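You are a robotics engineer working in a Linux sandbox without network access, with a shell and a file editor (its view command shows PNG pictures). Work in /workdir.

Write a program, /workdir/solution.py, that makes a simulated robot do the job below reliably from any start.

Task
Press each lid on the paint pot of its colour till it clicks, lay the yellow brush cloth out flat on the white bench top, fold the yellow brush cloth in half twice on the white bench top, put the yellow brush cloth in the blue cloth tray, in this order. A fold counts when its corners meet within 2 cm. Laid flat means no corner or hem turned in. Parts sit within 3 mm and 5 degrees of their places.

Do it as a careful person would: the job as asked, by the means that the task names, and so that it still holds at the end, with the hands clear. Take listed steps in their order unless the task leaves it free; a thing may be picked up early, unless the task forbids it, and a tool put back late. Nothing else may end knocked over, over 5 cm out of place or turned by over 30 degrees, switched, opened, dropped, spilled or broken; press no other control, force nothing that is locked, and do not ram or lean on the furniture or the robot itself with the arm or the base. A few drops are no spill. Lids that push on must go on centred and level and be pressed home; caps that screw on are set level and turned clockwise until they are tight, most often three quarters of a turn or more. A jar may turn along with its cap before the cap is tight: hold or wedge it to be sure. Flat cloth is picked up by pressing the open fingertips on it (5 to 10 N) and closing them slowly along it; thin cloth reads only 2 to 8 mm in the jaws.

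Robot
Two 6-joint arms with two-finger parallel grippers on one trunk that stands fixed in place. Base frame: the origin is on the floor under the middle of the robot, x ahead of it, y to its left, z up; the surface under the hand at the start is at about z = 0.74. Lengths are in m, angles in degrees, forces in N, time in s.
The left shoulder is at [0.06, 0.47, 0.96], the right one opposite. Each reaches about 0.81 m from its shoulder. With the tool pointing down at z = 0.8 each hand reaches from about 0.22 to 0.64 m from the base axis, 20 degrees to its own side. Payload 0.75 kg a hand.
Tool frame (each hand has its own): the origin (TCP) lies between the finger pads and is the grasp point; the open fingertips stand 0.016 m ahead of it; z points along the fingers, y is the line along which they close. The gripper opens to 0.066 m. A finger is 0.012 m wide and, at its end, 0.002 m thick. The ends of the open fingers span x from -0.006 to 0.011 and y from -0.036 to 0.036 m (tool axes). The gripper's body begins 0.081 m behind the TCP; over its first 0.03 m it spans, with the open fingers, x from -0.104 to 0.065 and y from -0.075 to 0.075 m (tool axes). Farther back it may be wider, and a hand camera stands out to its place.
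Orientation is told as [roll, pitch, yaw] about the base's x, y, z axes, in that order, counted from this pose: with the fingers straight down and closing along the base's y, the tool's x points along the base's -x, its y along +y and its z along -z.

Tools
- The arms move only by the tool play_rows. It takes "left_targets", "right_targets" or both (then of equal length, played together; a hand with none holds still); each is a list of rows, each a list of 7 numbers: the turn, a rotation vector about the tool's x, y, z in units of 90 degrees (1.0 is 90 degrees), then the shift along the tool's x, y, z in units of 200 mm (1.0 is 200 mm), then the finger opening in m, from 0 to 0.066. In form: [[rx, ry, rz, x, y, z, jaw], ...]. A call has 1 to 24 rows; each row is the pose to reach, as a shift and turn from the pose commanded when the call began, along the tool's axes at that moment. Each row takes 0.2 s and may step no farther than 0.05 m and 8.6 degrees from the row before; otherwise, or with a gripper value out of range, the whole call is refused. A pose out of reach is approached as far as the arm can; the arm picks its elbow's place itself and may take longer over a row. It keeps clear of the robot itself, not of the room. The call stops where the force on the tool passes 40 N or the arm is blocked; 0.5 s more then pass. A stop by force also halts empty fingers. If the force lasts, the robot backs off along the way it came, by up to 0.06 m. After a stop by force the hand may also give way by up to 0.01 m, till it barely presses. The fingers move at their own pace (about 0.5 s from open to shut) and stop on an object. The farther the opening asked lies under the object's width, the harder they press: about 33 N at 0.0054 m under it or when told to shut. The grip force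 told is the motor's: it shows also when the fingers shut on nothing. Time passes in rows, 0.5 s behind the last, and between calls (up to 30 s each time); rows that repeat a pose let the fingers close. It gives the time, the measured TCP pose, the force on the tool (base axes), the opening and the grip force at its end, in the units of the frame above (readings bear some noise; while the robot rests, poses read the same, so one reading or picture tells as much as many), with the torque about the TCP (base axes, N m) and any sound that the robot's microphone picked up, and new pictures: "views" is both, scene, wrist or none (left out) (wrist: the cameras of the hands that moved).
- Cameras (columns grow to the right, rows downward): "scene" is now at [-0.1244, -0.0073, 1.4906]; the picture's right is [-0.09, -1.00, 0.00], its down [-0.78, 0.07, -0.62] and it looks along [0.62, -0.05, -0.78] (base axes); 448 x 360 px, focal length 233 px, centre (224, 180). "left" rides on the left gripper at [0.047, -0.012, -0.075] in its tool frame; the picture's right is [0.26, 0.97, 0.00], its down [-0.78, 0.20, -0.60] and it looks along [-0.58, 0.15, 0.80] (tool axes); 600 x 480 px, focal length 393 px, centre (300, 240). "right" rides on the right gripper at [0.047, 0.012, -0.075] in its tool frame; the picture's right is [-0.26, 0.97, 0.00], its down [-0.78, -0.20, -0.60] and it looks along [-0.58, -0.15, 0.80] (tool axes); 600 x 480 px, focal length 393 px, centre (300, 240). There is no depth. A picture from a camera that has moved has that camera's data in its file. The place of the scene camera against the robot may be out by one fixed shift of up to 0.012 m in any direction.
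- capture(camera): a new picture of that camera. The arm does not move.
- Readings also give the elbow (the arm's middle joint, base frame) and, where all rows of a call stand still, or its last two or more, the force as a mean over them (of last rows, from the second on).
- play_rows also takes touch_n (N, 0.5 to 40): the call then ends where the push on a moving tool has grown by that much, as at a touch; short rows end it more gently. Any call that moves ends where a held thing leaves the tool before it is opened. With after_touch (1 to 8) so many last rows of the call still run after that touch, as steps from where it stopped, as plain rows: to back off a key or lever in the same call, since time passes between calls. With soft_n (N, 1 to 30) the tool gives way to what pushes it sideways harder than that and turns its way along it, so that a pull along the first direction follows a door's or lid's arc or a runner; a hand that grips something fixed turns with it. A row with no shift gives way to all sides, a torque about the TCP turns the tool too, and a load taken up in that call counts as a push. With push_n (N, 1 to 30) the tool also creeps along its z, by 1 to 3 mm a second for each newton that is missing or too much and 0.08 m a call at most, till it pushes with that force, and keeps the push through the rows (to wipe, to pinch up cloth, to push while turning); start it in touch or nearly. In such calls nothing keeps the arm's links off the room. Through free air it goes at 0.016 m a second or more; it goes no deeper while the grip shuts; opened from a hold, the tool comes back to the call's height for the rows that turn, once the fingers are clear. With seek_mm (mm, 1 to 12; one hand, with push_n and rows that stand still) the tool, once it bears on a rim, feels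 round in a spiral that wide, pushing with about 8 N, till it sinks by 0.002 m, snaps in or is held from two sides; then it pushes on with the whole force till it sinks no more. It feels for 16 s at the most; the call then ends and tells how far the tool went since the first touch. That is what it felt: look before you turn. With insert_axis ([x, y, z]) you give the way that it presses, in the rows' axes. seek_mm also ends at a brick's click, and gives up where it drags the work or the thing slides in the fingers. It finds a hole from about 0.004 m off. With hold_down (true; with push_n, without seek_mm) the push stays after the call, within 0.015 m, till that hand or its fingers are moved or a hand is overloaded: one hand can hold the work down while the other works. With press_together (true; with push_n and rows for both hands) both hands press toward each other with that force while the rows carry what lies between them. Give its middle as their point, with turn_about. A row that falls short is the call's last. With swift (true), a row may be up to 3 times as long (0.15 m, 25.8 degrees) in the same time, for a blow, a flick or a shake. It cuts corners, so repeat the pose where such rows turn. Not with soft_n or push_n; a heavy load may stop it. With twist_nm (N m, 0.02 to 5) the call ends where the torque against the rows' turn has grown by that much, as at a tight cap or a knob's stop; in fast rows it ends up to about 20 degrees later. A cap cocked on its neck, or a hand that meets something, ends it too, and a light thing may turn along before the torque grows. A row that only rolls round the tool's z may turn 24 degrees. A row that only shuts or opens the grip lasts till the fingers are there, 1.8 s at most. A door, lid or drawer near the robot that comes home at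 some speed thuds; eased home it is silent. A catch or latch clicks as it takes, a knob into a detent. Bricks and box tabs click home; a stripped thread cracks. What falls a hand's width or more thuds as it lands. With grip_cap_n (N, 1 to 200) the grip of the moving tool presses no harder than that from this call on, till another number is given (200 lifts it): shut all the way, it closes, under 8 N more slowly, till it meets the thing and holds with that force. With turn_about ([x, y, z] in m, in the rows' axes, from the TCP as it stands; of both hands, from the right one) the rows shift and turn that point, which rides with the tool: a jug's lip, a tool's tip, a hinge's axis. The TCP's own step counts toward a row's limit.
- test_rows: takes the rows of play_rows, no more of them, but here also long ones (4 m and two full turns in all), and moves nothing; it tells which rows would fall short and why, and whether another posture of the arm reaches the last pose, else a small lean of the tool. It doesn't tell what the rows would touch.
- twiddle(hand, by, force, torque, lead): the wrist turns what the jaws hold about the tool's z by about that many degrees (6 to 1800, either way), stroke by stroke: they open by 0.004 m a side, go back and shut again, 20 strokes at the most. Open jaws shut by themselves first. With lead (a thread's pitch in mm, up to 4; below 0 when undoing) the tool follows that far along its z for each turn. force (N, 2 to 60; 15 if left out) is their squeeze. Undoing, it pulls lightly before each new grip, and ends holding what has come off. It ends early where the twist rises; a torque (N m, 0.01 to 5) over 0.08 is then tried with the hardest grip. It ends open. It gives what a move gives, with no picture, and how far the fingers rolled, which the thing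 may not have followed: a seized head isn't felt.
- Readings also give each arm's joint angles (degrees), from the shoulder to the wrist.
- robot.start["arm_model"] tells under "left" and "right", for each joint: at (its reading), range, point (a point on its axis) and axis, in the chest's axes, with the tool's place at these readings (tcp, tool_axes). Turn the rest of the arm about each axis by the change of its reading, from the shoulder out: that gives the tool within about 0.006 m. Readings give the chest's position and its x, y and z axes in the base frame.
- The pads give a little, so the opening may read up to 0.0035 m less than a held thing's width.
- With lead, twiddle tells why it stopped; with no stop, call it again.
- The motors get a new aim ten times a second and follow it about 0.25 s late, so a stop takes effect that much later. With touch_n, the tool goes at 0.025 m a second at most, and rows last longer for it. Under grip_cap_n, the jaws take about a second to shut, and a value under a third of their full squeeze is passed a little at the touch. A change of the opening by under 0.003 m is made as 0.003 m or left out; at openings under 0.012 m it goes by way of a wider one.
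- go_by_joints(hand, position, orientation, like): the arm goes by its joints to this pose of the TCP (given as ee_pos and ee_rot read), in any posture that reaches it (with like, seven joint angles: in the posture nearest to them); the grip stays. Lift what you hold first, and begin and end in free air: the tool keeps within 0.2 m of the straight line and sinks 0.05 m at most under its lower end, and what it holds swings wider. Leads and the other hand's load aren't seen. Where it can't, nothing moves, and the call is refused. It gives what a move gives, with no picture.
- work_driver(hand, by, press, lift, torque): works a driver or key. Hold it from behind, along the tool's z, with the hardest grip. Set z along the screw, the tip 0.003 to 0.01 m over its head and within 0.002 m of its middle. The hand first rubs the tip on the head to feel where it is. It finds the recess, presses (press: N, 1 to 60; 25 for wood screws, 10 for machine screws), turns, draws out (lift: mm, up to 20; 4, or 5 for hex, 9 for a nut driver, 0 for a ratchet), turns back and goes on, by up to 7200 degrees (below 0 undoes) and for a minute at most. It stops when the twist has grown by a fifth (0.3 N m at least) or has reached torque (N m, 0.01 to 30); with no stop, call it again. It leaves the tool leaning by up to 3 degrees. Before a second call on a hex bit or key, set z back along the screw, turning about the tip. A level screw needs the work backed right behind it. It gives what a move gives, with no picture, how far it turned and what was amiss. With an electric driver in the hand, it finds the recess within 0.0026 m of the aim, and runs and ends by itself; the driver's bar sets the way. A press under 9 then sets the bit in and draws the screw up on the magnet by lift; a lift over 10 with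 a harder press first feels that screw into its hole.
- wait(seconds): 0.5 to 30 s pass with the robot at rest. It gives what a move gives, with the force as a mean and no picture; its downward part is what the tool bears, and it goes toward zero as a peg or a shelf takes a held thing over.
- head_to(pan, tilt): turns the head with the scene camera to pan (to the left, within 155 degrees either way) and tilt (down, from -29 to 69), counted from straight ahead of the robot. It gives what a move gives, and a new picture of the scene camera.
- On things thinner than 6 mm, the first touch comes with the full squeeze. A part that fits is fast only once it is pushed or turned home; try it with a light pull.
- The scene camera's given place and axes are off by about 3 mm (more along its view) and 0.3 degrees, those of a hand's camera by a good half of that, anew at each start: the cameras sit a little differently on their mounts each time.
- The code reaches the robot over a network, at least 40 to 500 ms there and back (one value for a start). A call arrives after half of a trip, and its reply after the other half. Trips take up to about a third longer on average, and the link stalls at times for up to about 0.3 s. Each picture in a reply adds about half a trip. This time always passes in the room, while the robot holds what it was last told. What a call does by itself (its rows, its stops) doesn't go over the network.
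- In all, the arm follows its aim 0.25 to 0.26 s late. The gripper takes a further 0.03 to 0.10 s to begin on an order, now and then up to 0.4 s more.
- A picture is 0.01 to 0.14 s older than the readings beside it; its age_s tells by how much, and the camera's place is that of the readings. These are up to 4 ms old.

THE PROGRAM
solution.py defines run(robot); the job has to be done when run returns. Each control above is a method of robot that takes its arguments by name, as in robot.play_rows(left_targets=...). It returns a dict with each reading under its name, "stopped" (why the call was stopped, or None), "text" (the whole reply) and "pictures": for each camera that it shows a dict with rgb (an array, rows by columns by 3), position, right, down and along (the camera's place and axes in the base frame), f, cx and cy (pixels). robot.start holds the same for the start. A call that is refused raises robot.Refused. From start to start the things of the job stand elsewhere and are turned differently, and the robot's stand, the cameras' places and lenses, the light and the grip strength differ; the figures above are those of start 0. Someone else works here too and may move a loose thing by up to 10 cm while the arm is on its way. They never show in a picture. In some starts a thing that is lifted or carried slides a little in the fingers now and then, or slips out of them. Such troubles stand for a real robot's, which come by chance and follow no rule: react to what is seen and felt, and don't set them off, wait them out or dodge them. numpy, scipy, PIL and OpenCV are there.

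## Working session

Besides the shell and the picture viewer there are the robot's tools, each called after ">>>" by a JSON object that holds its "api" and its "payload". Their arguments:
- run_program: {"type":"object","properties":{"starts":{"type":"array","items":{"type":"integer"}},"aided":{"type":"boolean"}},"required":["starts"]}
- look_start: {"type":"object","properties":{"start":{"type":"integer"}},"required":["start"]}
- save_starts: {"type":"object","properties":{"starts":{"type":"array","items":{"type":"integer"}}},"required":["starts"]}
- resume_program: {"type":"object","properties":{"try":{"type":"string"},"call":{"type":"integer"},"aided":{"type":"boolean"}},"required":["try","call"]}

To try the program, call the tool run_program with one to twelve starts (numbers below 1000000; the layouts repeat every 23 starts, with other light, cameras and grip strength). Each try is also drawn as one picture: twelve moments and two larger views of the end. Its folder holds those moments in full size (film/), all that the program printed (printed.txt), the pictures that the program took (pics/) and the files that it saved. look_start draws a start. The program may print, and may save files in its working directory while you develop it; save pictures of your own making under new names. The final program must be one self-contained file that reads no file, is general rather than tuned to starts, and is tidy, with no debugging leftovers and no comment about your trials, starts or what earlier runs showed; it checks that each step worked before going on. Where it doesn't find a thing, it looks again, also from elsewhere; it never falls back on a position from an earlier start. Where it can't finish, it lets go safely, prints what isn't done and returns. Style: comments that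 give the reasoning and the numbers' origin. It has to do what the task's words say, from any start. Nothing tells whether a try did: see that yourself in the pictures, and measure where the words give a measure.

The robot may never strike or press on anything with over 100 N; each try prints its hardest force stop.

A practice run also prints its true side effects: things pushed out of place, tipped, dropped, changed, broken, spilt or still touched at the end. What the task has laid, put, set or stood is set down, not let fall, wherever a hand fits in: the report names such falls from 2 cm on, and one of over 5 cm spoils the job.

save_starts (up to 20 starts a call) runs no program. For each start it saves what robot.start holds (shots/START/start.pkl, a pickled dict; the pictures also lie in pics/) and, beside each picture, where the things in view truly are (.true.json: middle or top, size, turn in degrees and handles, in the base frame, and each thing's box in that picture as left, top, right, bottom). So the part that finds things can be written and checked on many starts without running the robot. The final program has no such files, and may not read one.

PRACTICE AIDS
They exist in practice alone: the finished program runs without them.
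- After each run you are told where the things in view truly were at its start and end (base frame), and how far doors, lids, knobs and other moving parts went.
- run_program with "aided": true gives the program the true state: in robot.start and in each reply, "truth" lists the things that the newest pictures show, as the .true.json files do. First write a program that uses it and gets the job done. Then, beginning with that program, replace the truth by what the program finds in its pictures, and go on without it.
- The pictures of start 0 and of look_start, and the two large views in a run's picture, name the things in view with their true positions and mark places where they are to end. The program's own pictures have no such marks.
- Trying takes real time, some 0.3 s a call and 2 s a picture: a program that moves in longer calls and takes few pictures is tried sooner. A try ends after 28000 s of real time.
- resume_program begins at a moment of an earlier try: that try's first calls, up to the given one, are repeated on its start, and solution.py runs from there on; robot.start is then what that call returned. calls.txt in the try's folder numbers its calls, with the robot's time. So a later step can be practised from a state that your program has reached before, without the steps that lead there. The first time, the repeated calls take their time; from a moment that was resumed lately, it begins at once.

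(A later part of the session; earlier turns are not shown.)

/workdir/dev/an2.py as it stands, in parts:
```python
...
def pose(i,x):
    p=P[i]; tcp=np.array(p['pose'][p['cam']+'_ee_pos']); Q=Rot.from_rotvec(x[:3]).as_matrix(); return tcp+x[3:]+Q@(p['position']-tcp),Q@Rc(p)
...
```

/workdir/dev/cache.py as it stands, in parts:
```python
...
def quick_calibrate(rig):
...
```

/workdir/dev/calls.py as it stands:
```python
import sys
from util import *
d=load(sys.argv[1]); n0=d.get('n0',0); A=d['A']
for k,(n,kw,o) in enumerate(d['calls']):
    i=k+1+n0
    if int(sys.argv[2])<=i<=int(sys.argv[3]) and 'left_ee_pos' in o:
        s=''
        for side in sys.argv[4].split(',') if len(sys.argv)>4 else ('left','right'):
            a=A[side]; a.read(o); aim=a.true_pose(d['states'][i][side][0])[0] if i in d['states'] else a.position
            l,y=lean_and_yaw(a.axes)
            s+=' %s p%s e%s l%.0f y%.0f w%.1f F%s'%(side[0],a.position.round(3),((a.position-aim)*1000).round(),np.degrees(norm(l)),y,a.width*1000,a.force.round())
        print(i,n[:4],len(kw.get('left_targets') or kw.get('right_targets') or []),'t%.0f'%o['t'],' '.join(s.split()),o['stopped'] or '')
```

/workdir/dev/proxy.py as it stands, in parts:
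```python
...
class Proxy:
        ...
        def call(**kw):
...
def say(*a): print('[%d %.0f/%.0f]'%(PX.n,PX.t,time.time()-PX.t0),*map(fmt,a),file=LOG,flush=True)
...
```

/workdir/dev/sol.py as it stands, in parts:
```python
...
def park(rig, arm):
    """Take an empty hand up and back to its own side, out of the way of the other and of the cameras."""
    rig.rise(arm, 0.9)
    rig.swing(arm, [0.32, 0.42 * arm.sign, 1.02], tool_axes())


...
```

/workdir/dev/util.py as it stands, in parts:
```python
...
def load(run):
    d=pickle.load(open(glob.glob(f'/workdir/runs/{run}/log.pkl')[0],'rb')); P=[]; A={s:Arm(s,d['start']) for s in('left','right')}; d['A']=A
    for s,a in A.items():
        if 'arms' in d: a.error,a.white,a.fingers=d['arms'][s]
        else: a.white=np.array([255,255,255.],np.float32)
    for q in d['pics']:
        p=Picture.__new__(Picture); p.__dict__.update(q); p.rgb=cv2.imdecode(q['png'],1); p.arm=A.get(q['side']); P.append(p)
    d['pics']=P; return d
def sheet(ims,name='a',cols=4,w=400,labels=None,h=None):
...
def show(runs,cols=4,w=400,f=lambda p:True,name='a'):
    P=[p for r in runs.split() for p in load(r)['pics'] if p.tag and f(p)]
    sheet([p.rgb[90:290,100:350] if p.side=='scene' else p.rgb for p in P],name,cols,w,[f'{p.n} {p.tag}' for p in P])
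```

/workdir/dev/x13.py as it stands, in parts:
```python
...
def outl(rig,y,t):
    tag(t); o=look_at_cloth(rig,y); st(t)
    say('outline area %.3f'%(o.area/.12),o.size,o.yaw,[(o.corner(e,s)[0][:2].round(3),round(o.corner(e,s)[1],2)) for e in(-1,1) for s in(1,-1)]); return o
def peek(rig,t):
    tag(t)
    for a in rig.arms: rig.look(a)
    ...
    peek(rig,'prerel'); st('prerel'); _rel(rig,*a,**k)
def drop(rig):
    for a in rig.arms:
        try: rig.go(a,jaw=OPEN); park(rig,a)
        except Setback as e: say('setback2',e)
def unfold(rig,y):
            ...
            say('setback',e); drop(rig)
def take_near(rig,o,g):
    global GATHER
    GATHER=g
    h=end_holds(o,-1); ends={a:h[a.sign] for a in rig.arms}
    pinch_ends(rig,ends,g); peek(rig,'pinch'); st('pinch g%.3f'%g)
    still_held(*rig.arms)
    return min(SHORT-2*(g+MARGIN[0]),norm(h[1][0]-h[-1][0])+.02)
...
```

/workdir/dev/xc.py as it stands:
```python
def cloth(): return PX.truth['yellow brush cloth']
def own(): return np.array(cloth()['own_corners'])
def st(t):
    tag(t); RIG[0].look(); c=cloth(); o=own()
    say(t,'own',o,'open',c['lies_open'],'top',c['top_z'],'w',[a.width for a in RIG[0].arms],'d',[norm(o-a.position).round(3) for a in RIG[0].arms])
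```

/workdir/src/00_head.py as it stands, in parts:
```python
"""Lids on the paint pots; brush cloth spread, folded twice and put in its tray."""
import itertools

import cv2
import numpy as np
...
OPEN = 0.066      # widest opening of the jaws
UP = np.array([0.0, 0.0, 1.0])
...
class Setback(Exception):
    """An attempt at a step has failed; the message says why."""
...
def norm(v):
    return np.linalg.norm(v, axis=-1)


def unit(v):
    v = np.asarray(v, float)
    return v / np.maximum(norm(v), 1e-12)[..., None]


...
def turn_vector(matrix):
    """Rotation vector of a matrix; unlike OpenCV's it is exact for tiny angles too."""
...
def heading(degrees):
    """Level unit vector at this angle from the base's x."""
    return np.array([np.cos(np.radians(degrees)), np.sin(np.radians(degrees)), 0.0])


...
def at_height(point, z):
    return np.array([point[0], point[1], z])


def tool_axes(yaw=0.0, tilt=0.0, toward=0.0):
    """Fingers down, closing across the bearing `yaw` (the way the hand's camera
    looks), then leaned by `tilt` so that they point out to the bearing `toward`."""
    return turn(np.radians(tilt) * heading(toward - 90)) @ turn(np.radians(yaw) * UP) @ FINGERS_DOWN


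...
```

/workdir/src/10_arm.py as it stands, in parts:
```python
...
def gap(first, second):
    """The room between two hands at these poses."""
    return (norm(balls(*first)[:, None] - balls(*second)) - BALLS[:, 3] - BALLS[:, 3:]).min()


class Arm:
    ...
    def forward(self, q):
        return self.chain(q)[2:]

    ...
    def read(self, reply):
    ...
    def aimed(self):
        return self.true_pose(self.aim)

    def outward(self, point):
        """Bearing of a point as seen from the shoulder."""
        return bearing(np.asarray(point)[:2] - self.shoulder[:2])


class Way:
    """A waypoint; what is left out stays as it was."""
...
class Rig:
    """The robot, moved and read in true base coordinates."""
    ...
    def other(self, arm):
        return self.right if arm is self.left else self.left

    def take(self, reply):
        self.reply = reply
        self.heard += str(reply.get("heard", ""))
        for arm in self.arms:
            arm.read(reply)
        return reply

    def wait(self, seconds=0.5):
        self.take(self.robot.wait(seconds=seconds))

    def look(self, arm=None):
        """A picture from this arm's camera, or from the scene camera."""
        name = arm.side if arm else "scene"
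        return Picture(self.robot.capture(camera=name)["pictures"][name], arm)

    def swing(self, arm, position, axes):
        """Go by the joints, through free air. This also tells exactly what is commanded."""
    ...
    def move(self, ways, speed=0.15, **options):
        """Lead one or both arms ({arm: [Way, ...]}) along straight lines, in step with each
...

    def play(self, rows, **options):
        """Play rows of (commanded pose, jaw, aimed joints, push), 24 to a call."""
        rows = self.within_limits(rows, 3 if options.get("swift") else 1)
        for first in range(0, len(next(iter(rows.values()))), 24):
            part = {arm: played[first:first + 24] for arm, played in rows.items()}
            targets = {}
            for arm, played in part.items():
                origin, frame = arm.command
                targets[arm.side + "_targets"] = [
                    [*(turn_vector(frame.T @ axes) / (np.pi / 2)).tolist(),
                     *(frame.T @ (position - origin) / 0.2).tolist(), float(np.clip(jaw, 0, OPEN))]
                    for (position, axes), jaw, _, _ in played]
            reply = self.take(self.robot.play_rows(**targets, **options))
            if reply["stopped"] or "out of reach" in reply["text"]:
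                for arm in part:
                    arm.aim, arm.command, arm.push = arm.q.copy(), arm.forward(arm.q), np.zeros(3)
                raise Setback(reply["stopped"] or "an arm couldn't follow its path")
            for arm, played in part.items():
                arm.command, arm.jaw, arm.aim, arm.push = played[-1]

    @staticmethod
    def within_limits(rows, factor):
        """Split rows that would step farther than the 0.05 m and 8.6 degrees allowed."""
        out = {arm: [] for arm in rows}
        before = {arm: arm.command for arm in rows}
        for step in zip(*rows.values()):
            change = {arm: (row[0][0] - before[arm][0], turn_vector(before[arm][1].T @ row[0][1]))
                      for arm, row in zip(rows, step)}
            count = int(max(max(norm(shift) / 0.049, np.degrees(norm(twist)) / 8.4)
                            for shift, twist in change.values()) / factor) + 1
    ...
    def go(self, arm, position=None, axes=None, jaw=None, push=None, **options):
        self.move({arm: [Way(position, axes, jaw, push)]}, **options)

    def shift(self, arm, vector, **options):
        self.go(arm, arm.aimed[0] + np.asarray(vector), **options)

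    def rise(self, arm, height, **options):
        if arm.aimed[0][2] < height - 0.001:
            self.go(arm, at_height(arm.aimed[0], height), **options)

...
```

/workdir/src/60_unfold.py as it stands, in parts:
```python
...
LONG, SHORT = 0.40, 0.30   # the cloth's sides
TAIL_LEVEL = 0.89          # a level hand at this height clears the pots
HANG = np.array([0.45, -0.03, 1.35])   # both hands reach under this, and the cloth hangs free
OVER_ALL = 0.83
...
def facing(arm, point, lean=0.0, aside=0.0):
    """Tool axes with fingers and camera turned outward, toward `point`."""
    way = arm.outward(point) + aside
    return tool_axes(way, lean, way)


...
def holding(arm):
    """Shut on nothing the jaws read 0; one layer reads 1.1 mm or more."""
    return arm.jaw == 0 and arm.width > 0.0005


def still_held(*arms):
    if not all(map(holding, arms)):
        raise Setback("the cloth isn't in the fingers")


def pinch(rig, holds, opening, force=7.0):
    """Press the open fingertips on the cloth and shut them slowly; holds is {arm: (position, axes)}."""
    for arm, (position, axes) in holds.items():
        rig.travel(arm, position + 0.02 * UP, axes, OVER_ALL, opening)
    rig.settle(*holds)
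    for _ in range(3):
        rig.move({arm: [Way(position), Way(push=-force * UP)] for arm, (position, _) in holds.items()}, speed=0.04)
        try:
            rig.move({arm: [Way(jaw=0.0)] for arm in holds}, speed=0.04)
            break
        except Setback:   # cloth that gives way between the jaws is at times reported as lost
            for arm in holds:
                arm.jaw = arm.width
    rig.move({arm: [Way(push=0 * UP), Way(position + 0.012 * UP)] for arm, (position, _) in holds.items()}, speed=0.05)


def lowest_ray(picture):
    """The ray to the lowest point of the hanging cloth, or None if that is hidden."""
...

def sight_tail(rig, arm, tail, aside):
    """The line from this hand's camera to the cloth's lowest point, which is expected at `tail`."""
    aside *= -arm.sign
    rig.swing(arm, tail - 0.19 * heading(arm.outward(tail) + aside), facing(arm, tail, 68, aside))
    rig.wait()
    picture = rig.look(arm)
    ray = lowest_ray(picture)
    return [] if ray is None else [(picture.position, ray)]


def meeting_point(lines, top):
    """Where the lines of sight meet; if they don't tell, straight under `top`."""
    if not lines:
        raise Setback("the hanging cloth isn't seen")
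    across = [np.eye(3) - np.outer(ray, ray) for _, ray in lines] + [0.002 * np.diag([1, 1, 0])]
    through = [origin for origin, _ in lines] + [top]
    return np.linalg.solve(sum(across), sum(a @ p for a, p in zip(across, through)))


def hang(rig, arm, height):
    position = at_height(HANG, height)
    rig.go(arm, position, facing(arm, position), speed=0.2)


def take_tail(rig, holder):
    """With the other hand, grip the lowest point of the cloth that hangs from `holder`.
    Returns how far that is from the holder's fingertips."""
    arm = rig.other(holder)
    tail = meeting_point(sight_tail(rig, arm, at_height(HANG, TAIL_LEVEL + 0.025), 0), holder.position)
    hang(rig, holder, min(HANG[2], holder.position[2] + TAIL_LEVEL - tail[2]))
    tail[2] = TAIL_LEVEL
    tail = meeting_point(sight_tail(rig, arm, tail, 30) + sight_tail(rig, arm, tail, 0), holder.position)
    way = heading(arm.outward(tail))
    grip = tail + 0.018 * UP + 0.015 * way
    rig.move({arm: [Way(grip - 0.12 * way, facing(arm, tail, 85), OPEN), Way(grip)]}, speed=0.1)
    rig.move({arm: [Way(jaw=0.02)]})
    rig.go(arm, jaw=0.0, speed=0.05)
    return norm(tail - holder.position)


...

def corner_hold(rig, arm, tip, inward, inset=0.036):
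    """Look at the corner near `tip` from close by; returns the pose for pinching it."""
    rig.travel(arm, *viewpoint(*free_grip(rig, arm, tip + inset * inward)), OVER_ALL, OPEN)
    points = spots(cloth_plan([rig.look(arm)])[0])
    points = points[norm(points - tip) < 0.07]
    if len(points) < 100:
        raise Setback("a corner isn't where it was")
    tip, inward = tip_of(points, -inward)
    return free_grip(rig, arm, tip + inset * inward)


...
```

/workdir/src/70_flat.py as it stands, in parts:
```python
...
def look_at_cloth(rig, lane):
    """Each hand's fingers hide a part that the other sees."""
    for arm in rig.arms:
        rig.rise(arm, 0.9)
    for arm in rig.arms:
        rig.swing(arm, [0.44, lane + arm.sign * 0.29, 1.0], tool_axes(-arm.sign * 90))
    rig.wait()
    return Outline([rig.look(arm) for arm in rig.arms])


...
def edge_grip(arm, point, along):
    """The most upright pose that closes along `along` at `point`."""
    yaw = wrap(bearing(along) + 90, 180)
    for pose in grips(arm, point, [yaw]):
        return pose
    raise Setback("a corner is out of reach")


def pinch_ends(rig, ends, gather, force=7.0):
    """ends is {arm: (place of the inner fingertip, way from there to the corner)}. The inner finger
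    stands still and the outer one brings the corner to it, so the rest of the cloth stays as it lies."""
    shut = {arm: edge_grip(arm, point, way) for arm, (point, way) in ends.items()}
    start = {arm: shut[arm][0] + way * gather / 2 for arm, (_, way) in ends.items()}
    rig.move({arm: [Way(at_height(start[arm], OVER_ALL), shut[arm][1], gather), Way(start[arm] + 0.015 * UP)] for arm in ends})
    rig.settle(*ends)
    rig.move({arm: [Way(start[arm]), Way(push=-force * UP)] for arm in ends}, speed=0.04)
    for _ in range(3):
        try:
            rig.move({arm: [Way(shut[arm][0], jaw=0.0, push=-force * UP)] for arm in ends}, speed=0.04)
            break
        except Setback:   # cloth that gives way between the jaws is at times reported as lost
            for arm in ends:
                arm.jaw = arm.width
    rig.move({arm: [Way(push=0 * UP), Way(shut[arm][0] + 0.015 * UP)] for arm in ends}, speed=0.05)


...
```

View /workdir/dev/a.png

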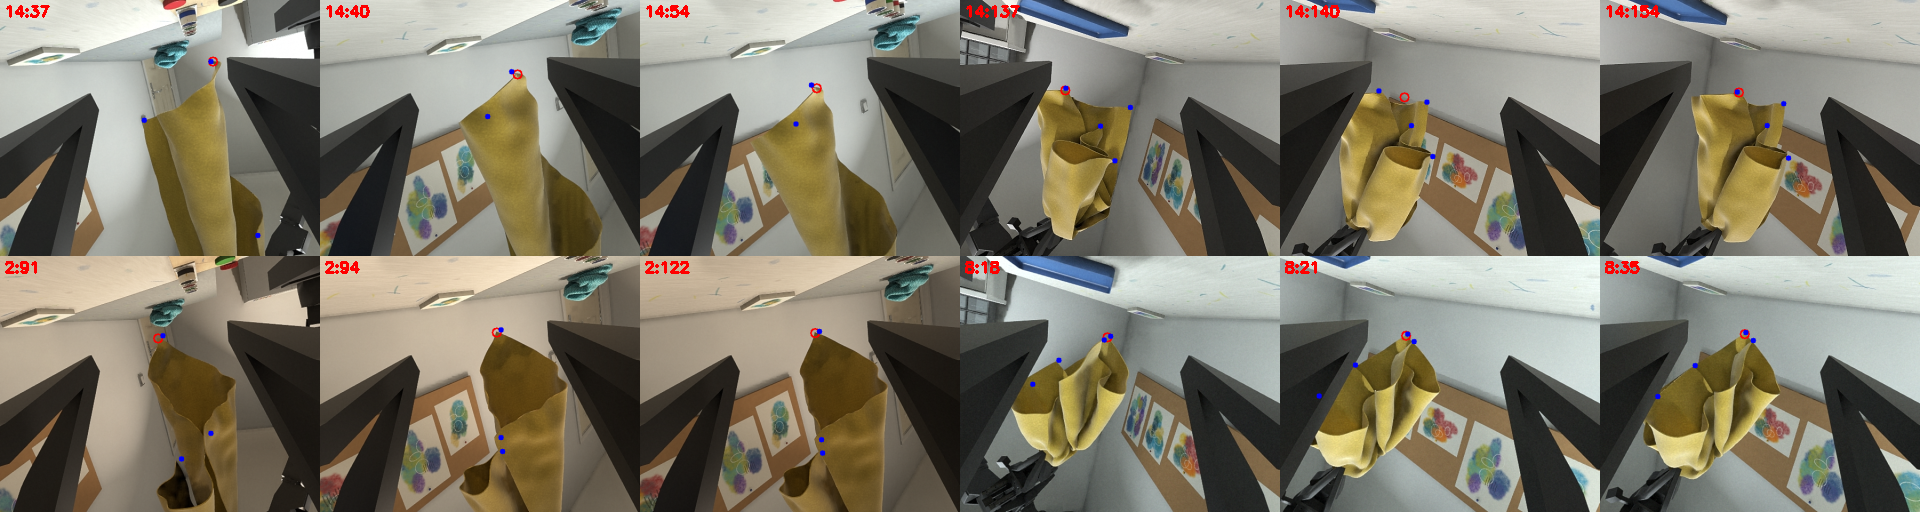

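```bash
cd /workdir; python3 - <<'E'
p='src/10_arm.py'; s=open(p).read()
old=s[s.index("    def play(self"):s.index("    @staticmethod\n    def within_limits")]
new='''    def play(self, rows, **options):
        """Play rows of (commanded pose, jaw, aimed joints, push), 24 to a call."""
        while any(rows.values()):
            rows = self.within_limits(rows, 3 if options.get("swift") else 1)
            targets = {}
            for arm, played in rows.items():
                origin, frame = arm.command
                targets[arm.side + "_targets"] = [
                    [*(turn_vector(frame.T @ axes) / (np.pi / 2)).tolist(),
                     *(frame.T @ (position - origin) / 0.2).tolist(), float(np.clip(jaw, 0, OPEN))]
                    for (position, axes), jaw, _, _ in played[:24]]
            reply = self.take(self.robot.play_rows(**targets, **options))
            # A call also ends when the fingers lose touch with something. That is no reason to
            # stay there; what they hold is told by their opening afterwards.
            lost = re.search(r"row (\\d+).*left the tool", reply["stopped"] or "")
            done = int(lost[1]) if lost else 24
            for arm, played in rows.items():
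                arm.command, arm.jaw, arm.aim, arm.push = played[:done][-1]
                if reply["stopped"]:
                    arm.command = arm.forward(arm.q)
            if not lost and (reply["stopped"] or "out of reach" in reply["text"]):
                for arm in rows:
                    arm.aim, arm.command, arm.push = arm.q.copy(), None, np.zeros(3)
                raise Setback(reply["stopped"] or "an arm couldn't follow its path")
            rows = {arm: played[min(done, len(played) - bool(lost)):] for arm, played in rows.items()}

'''
new=new.replace("arm.aim, arm.command, arm.push = arm.q.copy(), None, np.zeros(3)","arm.aim, arm.command, arm.push = arm.q.copy(), arm.forward(arm.q), np.zeros(3)")
s=s.replace(old,new); open(p,'w').write(s)
p='src/00_head.py'; s=open(p).read(); s=s.replace("import itertools\n","import itertools\nimport re\n"); open(p,'w').write(s)

p='src/60_unfold.py'; s=open(p).read()
old=s[s.index("    for _ in range(3):\n        rig.move({arm: [Way(position), Way(push"):s.index("    rig.move({arm: [Way(push=0 * UP), Way(position + 0.012")]
s=s.replace(old,'''    rig.move({arm: [Way(position), Way(push=-force * UP)] for arm, (position, _) in holds.items()}, speed=0.04)
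    rig.move({arm: [Way(jaw=0.0)] for arm in holds}, speed=0.04)
''')
old=s[s.index("def sight_tail"):s.index("def meeting_point")]
s=s.replace(old,'''def tail_view(arm, tail, aside):
    """The pose from which the camera, under the fingers, is level with `tail`."""
    aside *= -arm.sign
    return tail - 0.19 * heading(arm.outward(tail) + aside), facing(arm, tail, 68, aside)


def sight_tail(rig, arm):
    """The line from this hand's camera to the cloth's lowest point, if that shows."""
    picture = rig.look(arm)
    ray = lowest_ray(picture)
    return [] if ray is None else [(picture.position, ray)]


''')
old=s[s.index("def take_tail"):s.index("def corner_hold")]
s=s.replace(old,'''def take_tail(rig, holder, deeper):
    """With the other hand, grip the lowest point of the cloth that hangs from `holder`.
    Returns how far that is from the holder's fingertips."""
    arm = rig.other(holder)
    tail = meeting_point(sight_tail(rig, arm), holder.position)
    hang(rig, holder, min(HANG[2], holder.position[2] + TAIL_LEVEL - tail[2]))
    tail[2] = TAIL_LEVEL
    lines = []
    for aside in (28, 0):
        rig.go(arm, *tail_view(arm, tail, aside))
        lines += sight_tail(rig, arm)
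    tail = meeting_point(lines, holder.position)
    length = norm(tail - holder.position)
    if tail[2] < TAIL_LEVEL - 0.035:
        raise Setback("the cloth hangs too low")
    # Fingers that come from the side push the cloth away, so it is lowered in between them.
    way = heading(arm.outward(tail))
    under = tail - 0.022 * UP + 0.028 * way
    rig.move({arm: [Way(under - 0.12 * way, facing(arm, tail, 80), OPEN), Way(under)]})
    rig.shift(holder, -(0.044 + deeper) * UP, speed=0.1)
    rig.move({arm: [Way(jaw=0.02)]})
    rig.go(arm, jaw=0.0, speed=0.05)
    return length


def hold_diagonal(rig, holder):
    """From a hold anywhere on the cloth to two opposite corners: the lowest point of a hanging
    cloth is a corner, and the lowest under a corner is the opposite one. Returns their distance."""
    rig.rise(holder, 1.0)
    hang(rig, holder, HANG[2] - 0.1)
    misses = 0
    for _ in range(8):
        still_held(holder)
        arm = rig.other(holder)
        view = tail_view(arm, at_height(HANG, TAIL_LEVEL + 0.025), 0)
        if misses:
            rig.go(arm, *view, OPEN)
        else:   # the wrist has to bend the other way, which it can only by its joints
            rig.swing(arm, *view)
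            rig.wait()
        length = take_tail(rig, holder, 0.01 * min(misses, 3))
        if not holding(arm):
            misses += 1
            rig.go(arm, arm.aimed[0] - 0.1 * heading(arm.outward(HANG)), jaw=OPEN)
            continue
        beside = arm.aimed[0] + [0, holder.sign * min(0.27, 0.7 * length), 0.08]
        rig.go(holder, beside, facing(holder, beside), speed=0.2)
        if length > LONG + 0.015:
            upright = arm.aimed[0] + [0, 0, 0.13]
            rig.swing(arm, upright, facing(arm, upright, 20))
            return length
        rig.go(holder, jaw=OPEN)
        park(rig, holder)
        holder, misses = arm, 0
        rig.swing(holder, HANG, facing(holder, HANG, 60))
    raise Setback("no two opposite corners were found")


''')
s=s.replace("HANG = np.array([0.45, -0.03, 1.35])","HANG = np.array([0.45, -0.03, 1.37])")
open(p,'w').write(s)
p='src/70_flat.py'; s=open(p).read()
s=s.replace("""    for arm in rig.arms:
        rig.rise(arm, 0.9)
    for arm in rig.arms:
        rig.swing(arm, [0.44""","""    rig.move({arm: [Way(at_height(arm.aimed[0], max(arm.aimed[0][2], 0.9)), jaw=OPEN)] for arm in rig.arms})
    for arm in rig.arms:
        rig.swing(arm, [0.44""")
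open(p,'w').write(s)
E
python3 - <<'E'
s=open('/workdir/dev/x13.py').read()
open('/workdir/dev/xd.py','w').write(s[:s.index('_rel=')]+s[s.index('def drop'):s.index('def take_near')])
E
cat > dev/x14.py <<'E'
def trial(rig,name,g,a,b,F,step,mode,diag=0):
    """g gather, a margin along, b margin inward"""
    rig.look(); c=own(); c=c[np.argsort(c[:,0])[:2]]; c=c[np.argsort(-c[:,1])]
    along=unit(at_height(c[0]-c[1],0)); inward=np.cross(along,UP); P={}
    if norm(c[0]-c[1])<.25 or c[:,2].max()>.75: say('corners bad',c); return False
    for arm,tip in zip(rig.arms,c):
        way=arm.sign*along; mid=tip-way*(a+g/2)+inward*b
        if diag: way=unit(way+inward); mid=tip+unit(inward-arm.sign*along)*b
        P[arm]=(*edge_grip(arm,mid,way),way)
    if gap(P[rig.left][:2],P[rig.right][:2])<.01: say('tight'); return True
    rig.move({m:[Way(at_height(p,.8),x,g),Way(p+.012*UP)] for m,(p,x,w) in P.items()})
    rig.move({m:[Way(p),Way(push=-F*UP)] for m,(p,x,w) in P.items()},speed=.04); f0=[m.force[2].round() for m in rig.arms]
    n=int(np.ceil(g/step)); sh=g/2*(mode=='inner')
    rig.move({m:[Way(p-w*sh*k/n,jaw=g*(1-k/n)) for k in range(1,n+1)] for m,(p,x,w) in P.items()},speed=.15)
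    w0=[m.width for m in rig.arms]
    rig.move({m:[Way(push=0*UP),Way(p-w*sh+.03*UP)] for m,(p,x,w) in P.items()},speed=.06)
    w1=[m.width for m in rig.arms]; peek(rig,name); rig.look(); c1=own()
    rig.move({m:[Way(p-w*sh+.003*UP),Way(p-w*sh),Way(push=-3*UP),Way(p,jaw=g),Way(push=0*UP),Way(p+.04*UP)] for m,(p,x,w) in P.items()},speed=.06)
    rig.look(); c2=own()
    say('TRIAL',name,(g,a,b,F,step,mode,diag),'F',f0,'w',np.array(w0+w1)*1000,'moved',[((c2[norm(c2-t).argmin()]-t)*1000).round() for t in c],'open',cloth()['lies_open'])
    return True
T=[('A',.066,.005,.02,7,.006,'sym'),('B',.066,.005,.008,7,.006,'inner'),('C',.05,.005,.01,7,.003,'sym'),('D',.05,.005,.01,4,.006,'sym'),('E',.05,.005,.01,12,.006,'sym'),
   ('F',.036,.005,.01,7,.003,'sym'),('G',.06,-.015,.012,7,.006,'sym'),('H',.05,0,.034,7,.006,'sym',1),('I',.036,.005,.01,4,.006,'sym'),('J',.05,.005,.01,7,.006,'inner'),('K',.036,0,.026,7,.006,'sym',1),('L',.066,.005,.008,7,.006,'sym')]
def main(robot):
    rig=Rig(robot); quick_calibrate(rig); st('start'); y=-.07
    unfold(rig,y); outl(rig,y,'laid')
    rig.move({a:[Way([.32,y+a.sign*.12,.85],tool_axes())] for a in rig.arms})
    k=int(abs(rig.robot.start['left_joint angles'][0])*10)%12
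    for t in T[k:]+T[:k]:
        if not trial(rig,*t): break
    outl(rig,y,'last')
E
./build.sh dev/cache.py dev/trace.py dev/xc.py dev/xd.py dev/x14.py
```

```text
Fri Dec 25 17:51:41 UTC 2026
```

>>> {"api": "run_program", "payload": {"starts": [2,22,0,15,14], "aided": true}}

```text
start 2: the program ran to its end; ended at 185 s after 92 calls; force stops 0; side effects: none; picture: runs/022_start2/film.png
truly, at the start (base frame, m): paint pot strip middle [0.428, 0.344, 0.766], turned -94.0 degrees; blue pot lid middle [0.278, 0.209, 0.754], turned 9.0 degrees; green pot lid middle [0.33, 0.284, 0.754], turned 89.0 degrees; red pot lid middle [0.317, 0.375, 0.753], turned -51.0 degrees; black pot lid middle [0.385, 0.122, 0.754], turned 164.0 degrees; yellow brush cloth middle [0.47, -0.113, 0.763], its own corners [[0.386, -0.194, 0.742], [0.472, -0.141, 0.741], [0.557, -0.053, 0.741], [0.376, -0.109, 0.75]], 23% lying open; white bench top top [0.6, -0.23, 0.74], turned -90.0 degrees; cloth tray top [0.418, -0.507, 0.744], turned -78.0 degrees; paint pot board middle [0.361, 0.234, 0.744], turned -96.0 degrees
truly, at the end (base frame, m): paint pot strip middle [0.428, 0.344, 0.766], turned -94.0 degrees; blue pot lid middle [0.278, 0.209, 0.754], turned 9.0 degrees; green pot lid middle [0.33, 0.284, 0.754], turned 89.0 degrees; red pot lid middle [0.317, 0.375, 0.753], turned -51.0 degrees; yellow brush cloth middle [0.421, 0.068, 0.752], its own corners [[0.387, -0.065, 0.745], [0.458, 0.144, 0.741], [0.358, 0.257, 0.752], [0.436, 0.005, 0.741]], 37% lying open; white bench top top [0.6, -0.23, 0.74], turned -90.0 degrees; cloth tray top [0.418, -0.507, 0.744], turned -78.0 degrees; paint pot board middle [0.361, 0.234, 0.744], turned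 -96.0 degrees; blue cloth tray middle [0.418, -0.507, 0.752], turned -78.0 degrees

start 22: the program ran to its end; ended at 374 s after 186 calls; force stops 0; side effects: cloth tray was pushed out of place; picture: runs/022_start22/film.png
truly, at the start (base frame, m): paint pot strip middle [0.456, 0.234, 0.764], turned -81.0 degrees; blue pot lid middle [0.317, 0.209, 0.754], turned 94.0 degrees; green pot lid middle [0.361, 0.108, 0.752], turned -127.0 degrees; red pot lid middle [0.307, 0.344, 0.754], turned 94.0 degrees; black pot lid middle [0.278, 0.14, 0.753], turned -110.0 degrees; yellow brush cloth middle [0.457, -0.088, 0.762], its own corners [[0.377, -0.17, 0.745], [0.474, -0.104, 0.741], [0.532, -0.009, 0.741], [0.395, -0.103, 0.761]], 24% lying open; white bench top top [0.6, -0.23, 0.74], turned -90.0 degrees; cloth tray top [0.421, -0.439, 0.744], turned -93.0 degrees; paint pot board middle [0.359, 0.246, 0.744], turned -86.0 degrees
truly, at the end (base frame, m): paint pot strip middle [0.449, -0.018, 0.774], turned -79.0 degrees; blue pot lid middle [0.399, 0.274, 0.754], turned 130.0 degrees; green pot lid middle [0.458, 0.1, 0.745], turned -149.0 degrees; red pot lid middle [0.307, 0.344, 0.754], turned 94.0 degrees; black pot lid middle [0.278, 0.14, 0.753], turned -110.0 degrees; yellow brush cloth middle [0.453, -0.099, 0.762], its own corners [[0.399, -0.089, 0.741], [0.312, -0.095, 0.752], [0.46, -0.004, 0.797], [0.461, -0.072, 0.741]], 18% lying open; white bench top top [0.6, -0.23, 0.74], turned -90.0 degrees; cloth tray top [0.364, -0.407, 0.744], turned -167.0 degrees; paint pot board middle [0.359, 0.246, 0.744], turned -86.0 degrees; blue cloth tray middle [0.364, -0.407, 0.752], turned -167.0 degrees

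start 0: the program ran to its end; ended at 228 s after 106 calls; force stops 0; side effects: none; picture: runs/022_start0/film.png
truly, at the start (base frame, m): paint pot strip middle [0.441, 0.382, 0.765], turned -73.0 degrees; blue pot lid middle [0.354, 0.2, 0.754], turned 95.0 degrees; green pot lid middle [0.365, 0.109, 0.754], turned -119.0 degrees; red pot lid middle [0.316, 0.373, 0.751], turned 53.0 degrees; black pot lid middle [0.347, 0.267, 0.754], turned 95.0 degrees; yellow brush cloth middle [0.495, -0.048, 0.763], its own corners [[0.417, -0.129, 0.741], [0.49, -0.067, 0.741], [0.587, 0.026, 0.747], [0.415, -0.086, 0.757]], 22% lying open; white bench top top [0.6, -0.23, 0.74], turned -90.0 degrees; cloth tray top [0.457, -0.447, 0.744], turned -116.0 degrees; paint pot board middle [0.395, 0.238, 0.744], turned -85.0 degrees
truly, at the end (base frame, m): paint pot strip middle [0.441, 0.382, 0.765], turned -73.0 degrees; blue pot lid middle [0.354, 0.2, 0.754], turned 95.0 degrees; green pot lid middle [0.365, 0.109, 0.754], turned -119.0 degrees; red pot lid middle [0.316, 0.373, 0.751], turned 53.0 degrees; black pot lid middle [0.347, 0.267, 0.754], turned 95.0 degrees; yellow brush cloth middle [0.521, -0.048, 0.747], its own corners [[0.344, -0.171, 0.741], [0.519, -0.164, 0.745], [0.541, 0.053, 0.742], [0.409, 0.108, 0.754]], 55% lying open; white bench top top [0.6, -0.23, 0.74], turned -90.0 degrees; cloth tray top [0.457, -0.447, 0.744], turned -116.0 degrees; paint pot board middle [0.395, 0.238, 0.744], turned -85.0 degrees; blue cloth tray middle [0.457, -0.447, 0.752], turned -116.0 degrees

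start 15: the program ran to its end; ended at 195 s after 102 calls; force stops 0; side effects: none; picture: runs/022_start15/film.png
truly, at the start (base frame, m): paint pot strip middle [0.457, 0.332, 0.764], turned 96.0 degrees; blue pot lid middle [0.271, 0.199, 0.753], turned -78.0 degrees; green pot lid middle [0.344, 0.152, 0.754], turned 94.0 degrees; red pot lid middle [0.329, 0.351, 0.754], turned 130.0 degrees; black pot lid middle [0.316, 0.268, 0.754], turned 91.0 degrees; yellow brush cloth middle [0.457, -0.088, 0.762], its own corners [[0.377, -0.17, 0.745], [0.474, -0.104, 0.741], [0.532, -0.009, 0.741], [0.395, -0.103, 0.761]], 24% lying open; white bench top top [0.6, -0.23, 0.74], turned -90.0 degrees; cloth tray top [0.428, -0.404, 0.744], turned -100.0 degrees; paint pot board middle [0.362, 0.235, 0.744], turned -89.0 degrees
truly, at the end (base frame, m): paint pot strip middle [0.458, 0.332, 0.764], turned 96.0 degrees; blue pot lid middle [0.271, 0.199, 0.753], turned -78.0 degrees; green pot lid middle [0.344, 0.152, 0.754], turned 94.0 degrees; red pot lid middle [0.329, 0.351, 0.754], turned 130.0 degrees; black pot lid middle [0.316, 0.268, 0.754], turned 91.0 degrees; yellow brush cloth middle [0.461, 0.027, 0.751], its own corners [[0.575, -0.166, 0.743], [0.403, 0.161, 0.75], [0.4, 0.251, 0.75], [0.404, -0.152, 0.743]], 47% lying open; white bench top top [0.6, -0.23, 0.74], turned -90.0 degrees; cloth tray top [0.428, -0.404, 0.744], turned -100.0 degrees; blue cloth tray middle [0.428, -0.404, 0.752], turned -100.0 degrees; paint pot board middle [0.362, 0.235, 0.744], turned -89.0 degrees

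start 14: the program ran to its end; ended at 272 s after 120 calls; force stops 0; side effects: none; picture: runs/022_start14/film.png
truly, at the start (base frame, m): paint pot strip middle [0.447, 0.351, 0.766], turned 83.0 degrees; blue pot lid middle [0.34, 0.212, 0.754], turned 90.0 degrees; green pot lid middle [0.341, 0.144, 0.754], turned 90.0 degrees; red pot lid middle [0.447, 0.161, 0.754], turned 44.0 degrees; black pot lid middle [0.34, 0.28, 0.754], turned 90.0 degrees; yellow brush cloth middle [0.505, -0.092, 0.765], its own corners [[0.442, -0.18, 0.744], [0.517, -0.102, 0.741], [0.56, -0.021, 0.741], [0.42, -0.057, 0.741]], 20% lying open; white bench top top [0.6, -0.23, 0.74], turned -90.0 degrees; cloth tray top [0.419, -0.444, 0.744], turned -104.0 degrees; paint pot board middle [0.385, 0.246, 0.744], turned -90.0 degrees
truly, at the end (base frame, m): paint pot strip middle [0.447, 0.351, 0.766], turned 83.0 degrees; blue pot lid middle [0.34, 0.212, 0.754], turned 90.0 degrees; green pot lid middle [0.341, 0.144, 0.754], turned 90.0 degrees; red pot lid middle [0.447, 0.161, 0.754], turned 44.0 degrees; black pot lid middle [0.34, 0.28, 0.754], turned 90.0 degrees; yellow brush cloth middle [0.461, -0.08, 0.744], its own corners [[0.283, 0.02, 0.741], [0.502, 0.038, 0.743], [0.559, -0.153, 0.751], [0.286, -0.226, 0.743]], 73% lying open; white bench top top [0.6, -0.23, 0.74], turned -90.0 degrees; cloth tray top [0.419, -0.444, 0.744], turned -104.0 degrees; paint pot board middle [0.385, 0.246, 0.744], turned -90.0 degrees; blue cloth tray middle [0.419, -0.444, 0.752], turned -104.0 degrees
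```

```bash
cd /workdir; cat > dev/sm <<'E'
#!/bin/bash
# sm RUN starts... : one-line summaries
r=$1; shift; for s in "$@"; do echo "== $s"; /workdir/dev/lg ${r}_start$s "${RE:-own|etback|take_tail|TRIAL|bad|>>}" 400 | sed -E 's/own \[\[.*\]\] open/open/; s/ d \[\[.*//; s/take_tail ->/tail/; s/; the commanded pose.*//; s/stopped in row//;s/the held thing left the tool/LEFT/' | sed -E 's/ [0-9]+\/[0-9]+\]/]/g; s/top [0-9.]+ //g' | tr '\n' ';'; echo; done
E
chmod +x dev/sm; dev/sm 022 2 22 0 15 14; cd dev; python3 -c "
from util import *
show('022_start2 022_start22 022_start0 022_start15 022_start14',cols=8,w=240,f=lambda p:p.side=='scene' and p.n>4 and p.tag not in list('ABCDEFGHIJKL'))
"
```

```text
== 2
[3] start open 0.23 w [0.066, 0.066];[25] tail 0.2439;[41] tail 0.4079;[45] setback it found no way there; nothing moved;[60] setback the cloth isn't in the fingers;[72] setback the cloth isn't in the fingers;[83] laid open 0.37 w [0.0656, 0.066];[85] corners bad [[0.358 0.257 0.752] [0.387 -0.065 0.745]];[92] last open 0.37 w [0.0656, 0.066];
== 22
[3] start open 0.24 w [0.066, 0.066];[24] tail 0.2683;[40] tail 0.3983;[52] setback the cloth hangs too low;[79] tail 0.2519;[83] setback it found no way there; nothing moved;[109] tail 0.2579;[121] tail 0.2644;[137] tail 0.3655;[153] tail 0.3305;[165] setback the hanging cloth isn't seen;[166] >> heard: thud;[177] laid open 0.18 w [0.066, 0.066];[179] corners bad [[0.399 -0.089 0.741] [0.312 -0.095 0.752]];[186] last open 0.18 w [0.066, 0.066];
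== 0
[3] start open 0.22 w [0.0659, 0.0659];[25] tail 0.2571;[41] tail 0.4014;[57] tail 0.4176;[69] tail 0.4192;[72] diag open 0.2 w [0.0014, 0.0019];[85] pinched open 0.4 w [0.0011, 0.0014];[97] laid open 0.55 w [0.0659, 0.0656];[99] corners bad [[0.409 0.108 0.754] [0.344 -0.171 0.741]];[106] last open 0.55 w [0.0659, 0.0656];
== 15
[3] start open 0.24 w [0.066, 0.066];[23] tail 0.2626;[39] tail 0.3554;[51] tail 0.3547;[55] setback it found no way there; nothing moved;[68] setback the cloth isn't in the fingers;[82] setback the cloth isn't in the fingers;[93] laid open 0.47 w [0.066, 0.066];[95] corners bad [[0.4 0.251 0.75 ] [0.403 0.161 0.75 ]];[102] last open 0.47 w [0.066, 0.066];
== 14
[3] start open 0.2 w [0.0661, 0.0661];[9] >>  4 (right hand): LEFT;[25] tail 0.2532;[41] tail 0.4133;[57] tail 0.4289;[60] diag open 0.22 w [0.0011, 0.0017];[88] pinched open 0.49 w [0.0011, 0.0017];[100] laid open 0.74 w [0.0658, 0.0658];[105] >>  8 (right hand): LEFT;[112] TRIAL G [0.06, -0.015, 0.012, 7, 0.006, sym, 0] F [8, 10] w [7. 2.5 2.2 2.5] moved [[-2. -41. 0.], [-4. 3. 0.]] open 0.73;[113] corners bad [[0.283 0.02 0.741] [0.286 -0.226 0.743]];[120] last open 0.73 w [0.0661, 0.0661];
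```

View /workdir/dev/a.png

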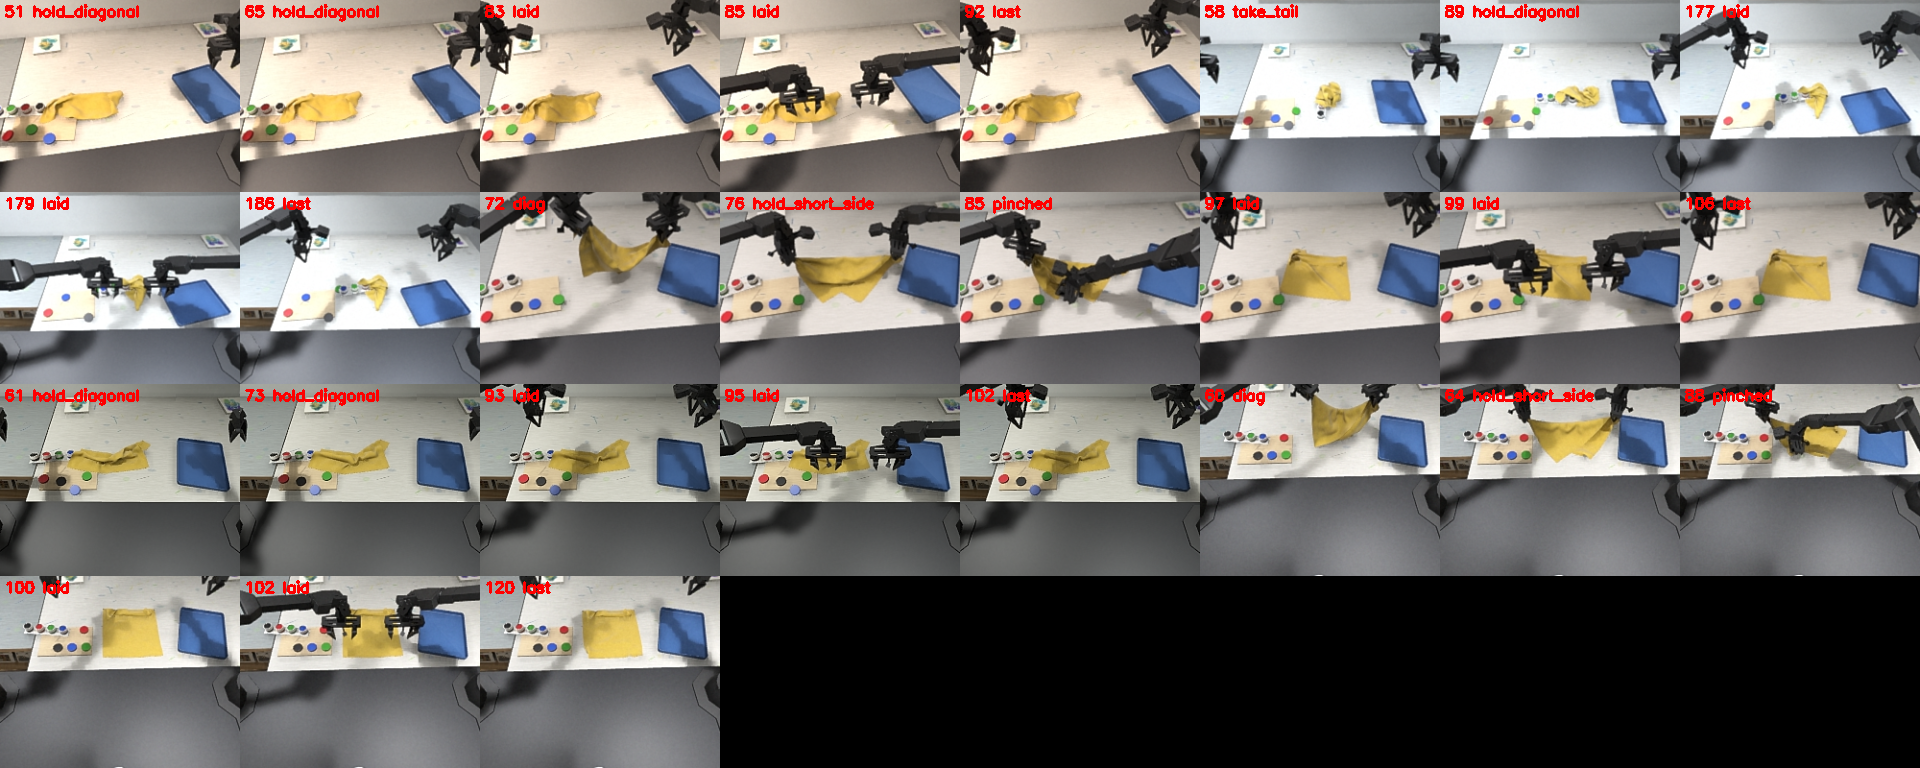

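```bash
cd /workdir/dev; python3 calls.py 022_start2 41 47; python3 calls.py 022_start15 52 56; python3 calls.py 022_start22 80 84; python3 calls.py 022_start22 44 54; python3 - <<'E'
from util import *
d=load('022_start2')
for i in (42,43,45): print(i+1,d['calls'][i][0],d['calls'][i][2]['left_joint angles'],d['calls'][i][2]['right_joint angles'])
E
sed -n 43,47p ../runs/022_start2/calls.txt
```

```text
41 play 6 t88 l p[ 0.452 -0.03 1.238] e[ 2. -0. -3.] l67 y-52 w1.6 F[ 2. -2. 1.] r p[ 0.435 -0.064 0.86 ] e[-1. 1. 0.] l80 y47 w1.6 F[-1. -0. 0.] 
42 play 14 t92 l p[0.434 0.206 0.937] e[-2. 0. -2.] l0 y-35 w1.6 F[0. 0. 0.] r p[ 0.435 -0.063 0.86 ] e[-1. 1. 1.] l80 y47 w1.6 F[-0. 0. 1.] 
43 play 3 t94 l p[0.434 0.206 0.937] e[-2. -0. -2.] l0 y-35 w65.6 F[ 1. -1. 0.] r p[ 0.435 -0.063 0.86 ] e[-1. 1. 1.] l80 y47 w1.6 F[-1. -0. 0.] 
44 go_b 0 t95 l p[0.322 0.419 1.021] e[ 2. -1. 1.] l0 y-1 w65.6 F[ 2. -0. 2.] r p[ 0.435 -0.063 0.86 ] e[-1. 1. 1.] l80 y47 w1.6 F[-1. -0. 0.] 
45 play 3 t97 l p[0.321 0.419 1.02 ] e[ 1. -1. 0.] l0 y-0 w65.6 F[ 3. -0. 1.] r p[ 0.435 -0.063 0.86 ] e[-1. 1. 1.] l80 y47 w1.6 F[-0. 0. 0.] 
46 go_b 0 t98 l p[0.321 0.419 1.02 ] e[ 1. -1. 0.] l0 y-0 w65.6 F[ 3. -1. 1.] r p[ 0.435 -0.063 0.86 ] e[-0. 1. 1.] l80 y47 w1.6 F[-1. 0. 1.] 
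47 play 3 t100 l p[0.321 0.419 1.02 ] e[ 1. -1. 0.] l0 y-0 w65.6 F[ 2. -1. 1.] r p[ 0.435 -0.064 0.859] e[-1. 1. -0.] l80 y47 w66.0 F[-0. -0. -0.] 
52 play 13 t110 l p[0.441 0.218 0.96 ] e[-0. 0. -1.] l0 y-34 w1.8 F[-2. 1. -1.] r p[ 0.441 -0.031 0.881] e[-0. -1. 0.] l80 y49 w1.0 F[ 0. -1. 0.] 
53 play 3 t111 l p[0.441 0.218 0.96 ] e[ 0. -0. -0.] l0 y-34 w66.0 F[ 0. 0. -0.] r p[ 0.441 -0.031 0.881] e[-0. -1. 1.] l80 y49 w1.0 F[-0. -0. -0.] 
54 go_b 0 t113 l p[0.322 0.419 1.02 ] e[ 2. -1. 0.] l0 y-1 w66.0 F[ 4. -2. 0.] r p[ 0.441 -0.031 0.881] e[-0. -1. 0.] l80 y49 w1.0 F[-0. -1. -1.] 
55 play 3 t114 l p[0.322 0.42 1.021] e[ 2. -0. 1.] l0 y-0 w66.0 F[ 3. -0. 1.] r p[ 0.441 -0.031 0.881] e[-0. -1. 0.] l80 y49 w1.0 F[ 0. -0. 0.] 
56 go_b 0 t115 l p[0.322 0.42 1.021] e[ 2. -0. 1.] l0 y-0 w66.0 F[ 3. -0. 1.] r p[ 0.441 -0.031 0.881] e[-0. -1. 0.] l80 y49 w1.0 F[ 1. -0. -0.] 
80 play 8 t162 l p[ 0.433 -0.015 0.858] e[-0. -0. 1.] l80 y-52 w1.7 F[-0. 0. -1.] r p[ 0.433 -0.19 0.938] e[-0. 1. 1.] l0 y37 w4.0 F[-0. -1. -0.] 
81 play 3 t164 l p[ 0.433 -0.015 0.858] e[-0. -0. 1.] l80 y-52 w1.7 F[-1. 0. 0.] r p[ 0.432 -0.191 0.938] e[-1. 0. 1.] l0 y37 w66.0 F[ 0. 0. -0.] 
82 go_b 0 t166 l p[ 0.433 -0.015 0.858] e[-0. -0. 1.] l80 y-52 w1.7 F[-1. 1. 0.] r p[ 0.323 -0.419 1.021] e[3. 1. 1.] l0 y1 w66.0 F[3. 1. 1.] 
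83 play 3 t167 l p[ 0.433 -0.015 0.859] e[-0. -0. 2.] l80 y-52 w66.0 F[-1. 1. 1.] r p[ 0.322 -0.419 1.021] e[2. 1. 1.] l0 y0 w66.0 F[3. 0. 1.] 
84 play 4 t169 l p[ 0.433 -0.015 0.899] e[ 0. -0. 42.] l80 y-52 w66.0 F[ 1. -1. -0.] r p[ 0.322 -0.419 1.021] e[2. 1. 1.] l0 y0 w66.0 F[3. 1. 0.] 
44 go_b 0 t92 l p[0.321 0.419 1.02 ] e[ 1. -1. 0.] l0 y-1 w66.0 F[ 3. -1. 1.] r p[ 0.458 -0.025 1.354] e[ 8. 5. -16.] l75 y48 w1.7 F[-1. 1. -4.] 
45 go_b 0 t95 l p[0.335 0.119 0.92 ] e[ 2. -1. 5.] l69 y-52 w66.0 F[-0. -1. 2.] r p[ 0.457 -0.026 1.356] e[ 7. 4. -14.] l75 y48 w1.7 F[2. 2. 1.] 
46 wait 0 t96 l p[0.336 0.12 0.92 ] e[ 3. -0. 5.] l69 y-52 w66.0 F[1. 0. 2.] r p[ 0.457 -0.026 1.356] e[ 7. 4. -14.] l75 y48 w1.7 F[3. 3. 0.] 
48 play 15 t101 l p[0.335 0.12 0.919] e[2. 0. 4.] l69 y-52 w66.0 F[1. 0. 1.] r p[ 0.449 -0.031 1.215] e[-1. -1. -0.] l45 y48 w1.7 F[-4. -5. -8.] 
49 play 9 t103 l p[0.426 0.172 0.888] e[-2. 0. -2.] l68 y-78 w66.0 F[-1. 1. 1.] r p[ 0.449 -0.031 1.215] e[-1. -1. 0.] l45 y48 w1.7 F[-5. -5. -6.] 
51 play 10 t106 l p[0.346 0.133 0.89 ] e[0. 2. 0.] l68 y-50 w66.0 F[ 0. -1. 0.] r p[ 0.449 -0.031 1.215] e[-1. -1. 0.] l45 y48 w1.7 F[-4. -3. -4.] 
53 play 3 t108 l p[0.346 0.133 0.89 ] e[0. 2. 0.] l68 y-50 w66.0 F[ 1. 0. -0.] r p[ 0.449 -0.031 1.216] e[-1. -1. 0.] l45 y48 w1.7 F[-3. -4. -5.] 
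54 play 3 t109 l p[0.347 0.132 0.901] e[1. 1. 1.] l68 y-49 w66.0 F[ 0. -0. 1.] r p[ 0.449 -0.031 1.216] e[-1. -1. 0.] l45 y48 w1.7 F[-3. -3. -4.] 
43 play_rows [34.1, 21.2, 0.0, 81.5, 1.5, 81.0, 0.3] [46.4, 34.5, 0.0, 122.1, 3.6, -55.0, -0.1]
44 go_by_joints [9.8, -17.2, 0.0, 112.6, 1.5, 88.3, 10.6] [46.4, 34.5, 0.0, 122.1, 3.6, -55.0, -0.1]
46 go_by_joints [9.8, -17.3, 0.0, 112.7, 1.5, 88.4, 10.7] [46.4, 34.5, 0.0, 122.1, 3.6, -55.0, -0.1]
43 93.5 s play_rows
44 95.2 s go_by_joints
45 96.8 s play_rows
46 97.8 s go_by_joints
47 99.5 s play_rows
```

```bash
cd /workdir/dev; ls ../runs/022_start22/film; python3 - <<'E'
from util import *
d=load('022_start22')
P=[p for p in d['pics'] if p.side!='scene' and 14<p.n<56]
ims=[p.rgb for p in P][-5:]
import glob
ims+=[cv2.imread(f)[:,:,::-1] for f in sorted(glob.glob('../runs/022_start22/film/*'))[1:4]]
sheet(ims,'a',4,450,h=360)
for p in P: print(p.n,p.truth.get('paint pot strip',{}).get('centre'),end=' ')
E
```

```text
00_0s.png
01_17s.png
02_41s.png
03_68s.png
04_92s.png
05_116s.png
06_154s.png
07_184s.png
08_229s.png
09_289s.png
10_360s.png
11_374s.png
15 [0.456, 0.234, 0.764] 18 [0.456, 0.234, 0.764] 20 [0.456, 0.234, 0.764] 31 [0.456, 0.234, 0.764] 34 [0.456, 0.234, 0.764] 36 [0.456, 0.234, 0.764] 47 [0.448, -0.033, 0.92] 50 [0.433, -0.019, 0.804] 52 [0.433, -0.02, 0.805] 
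```

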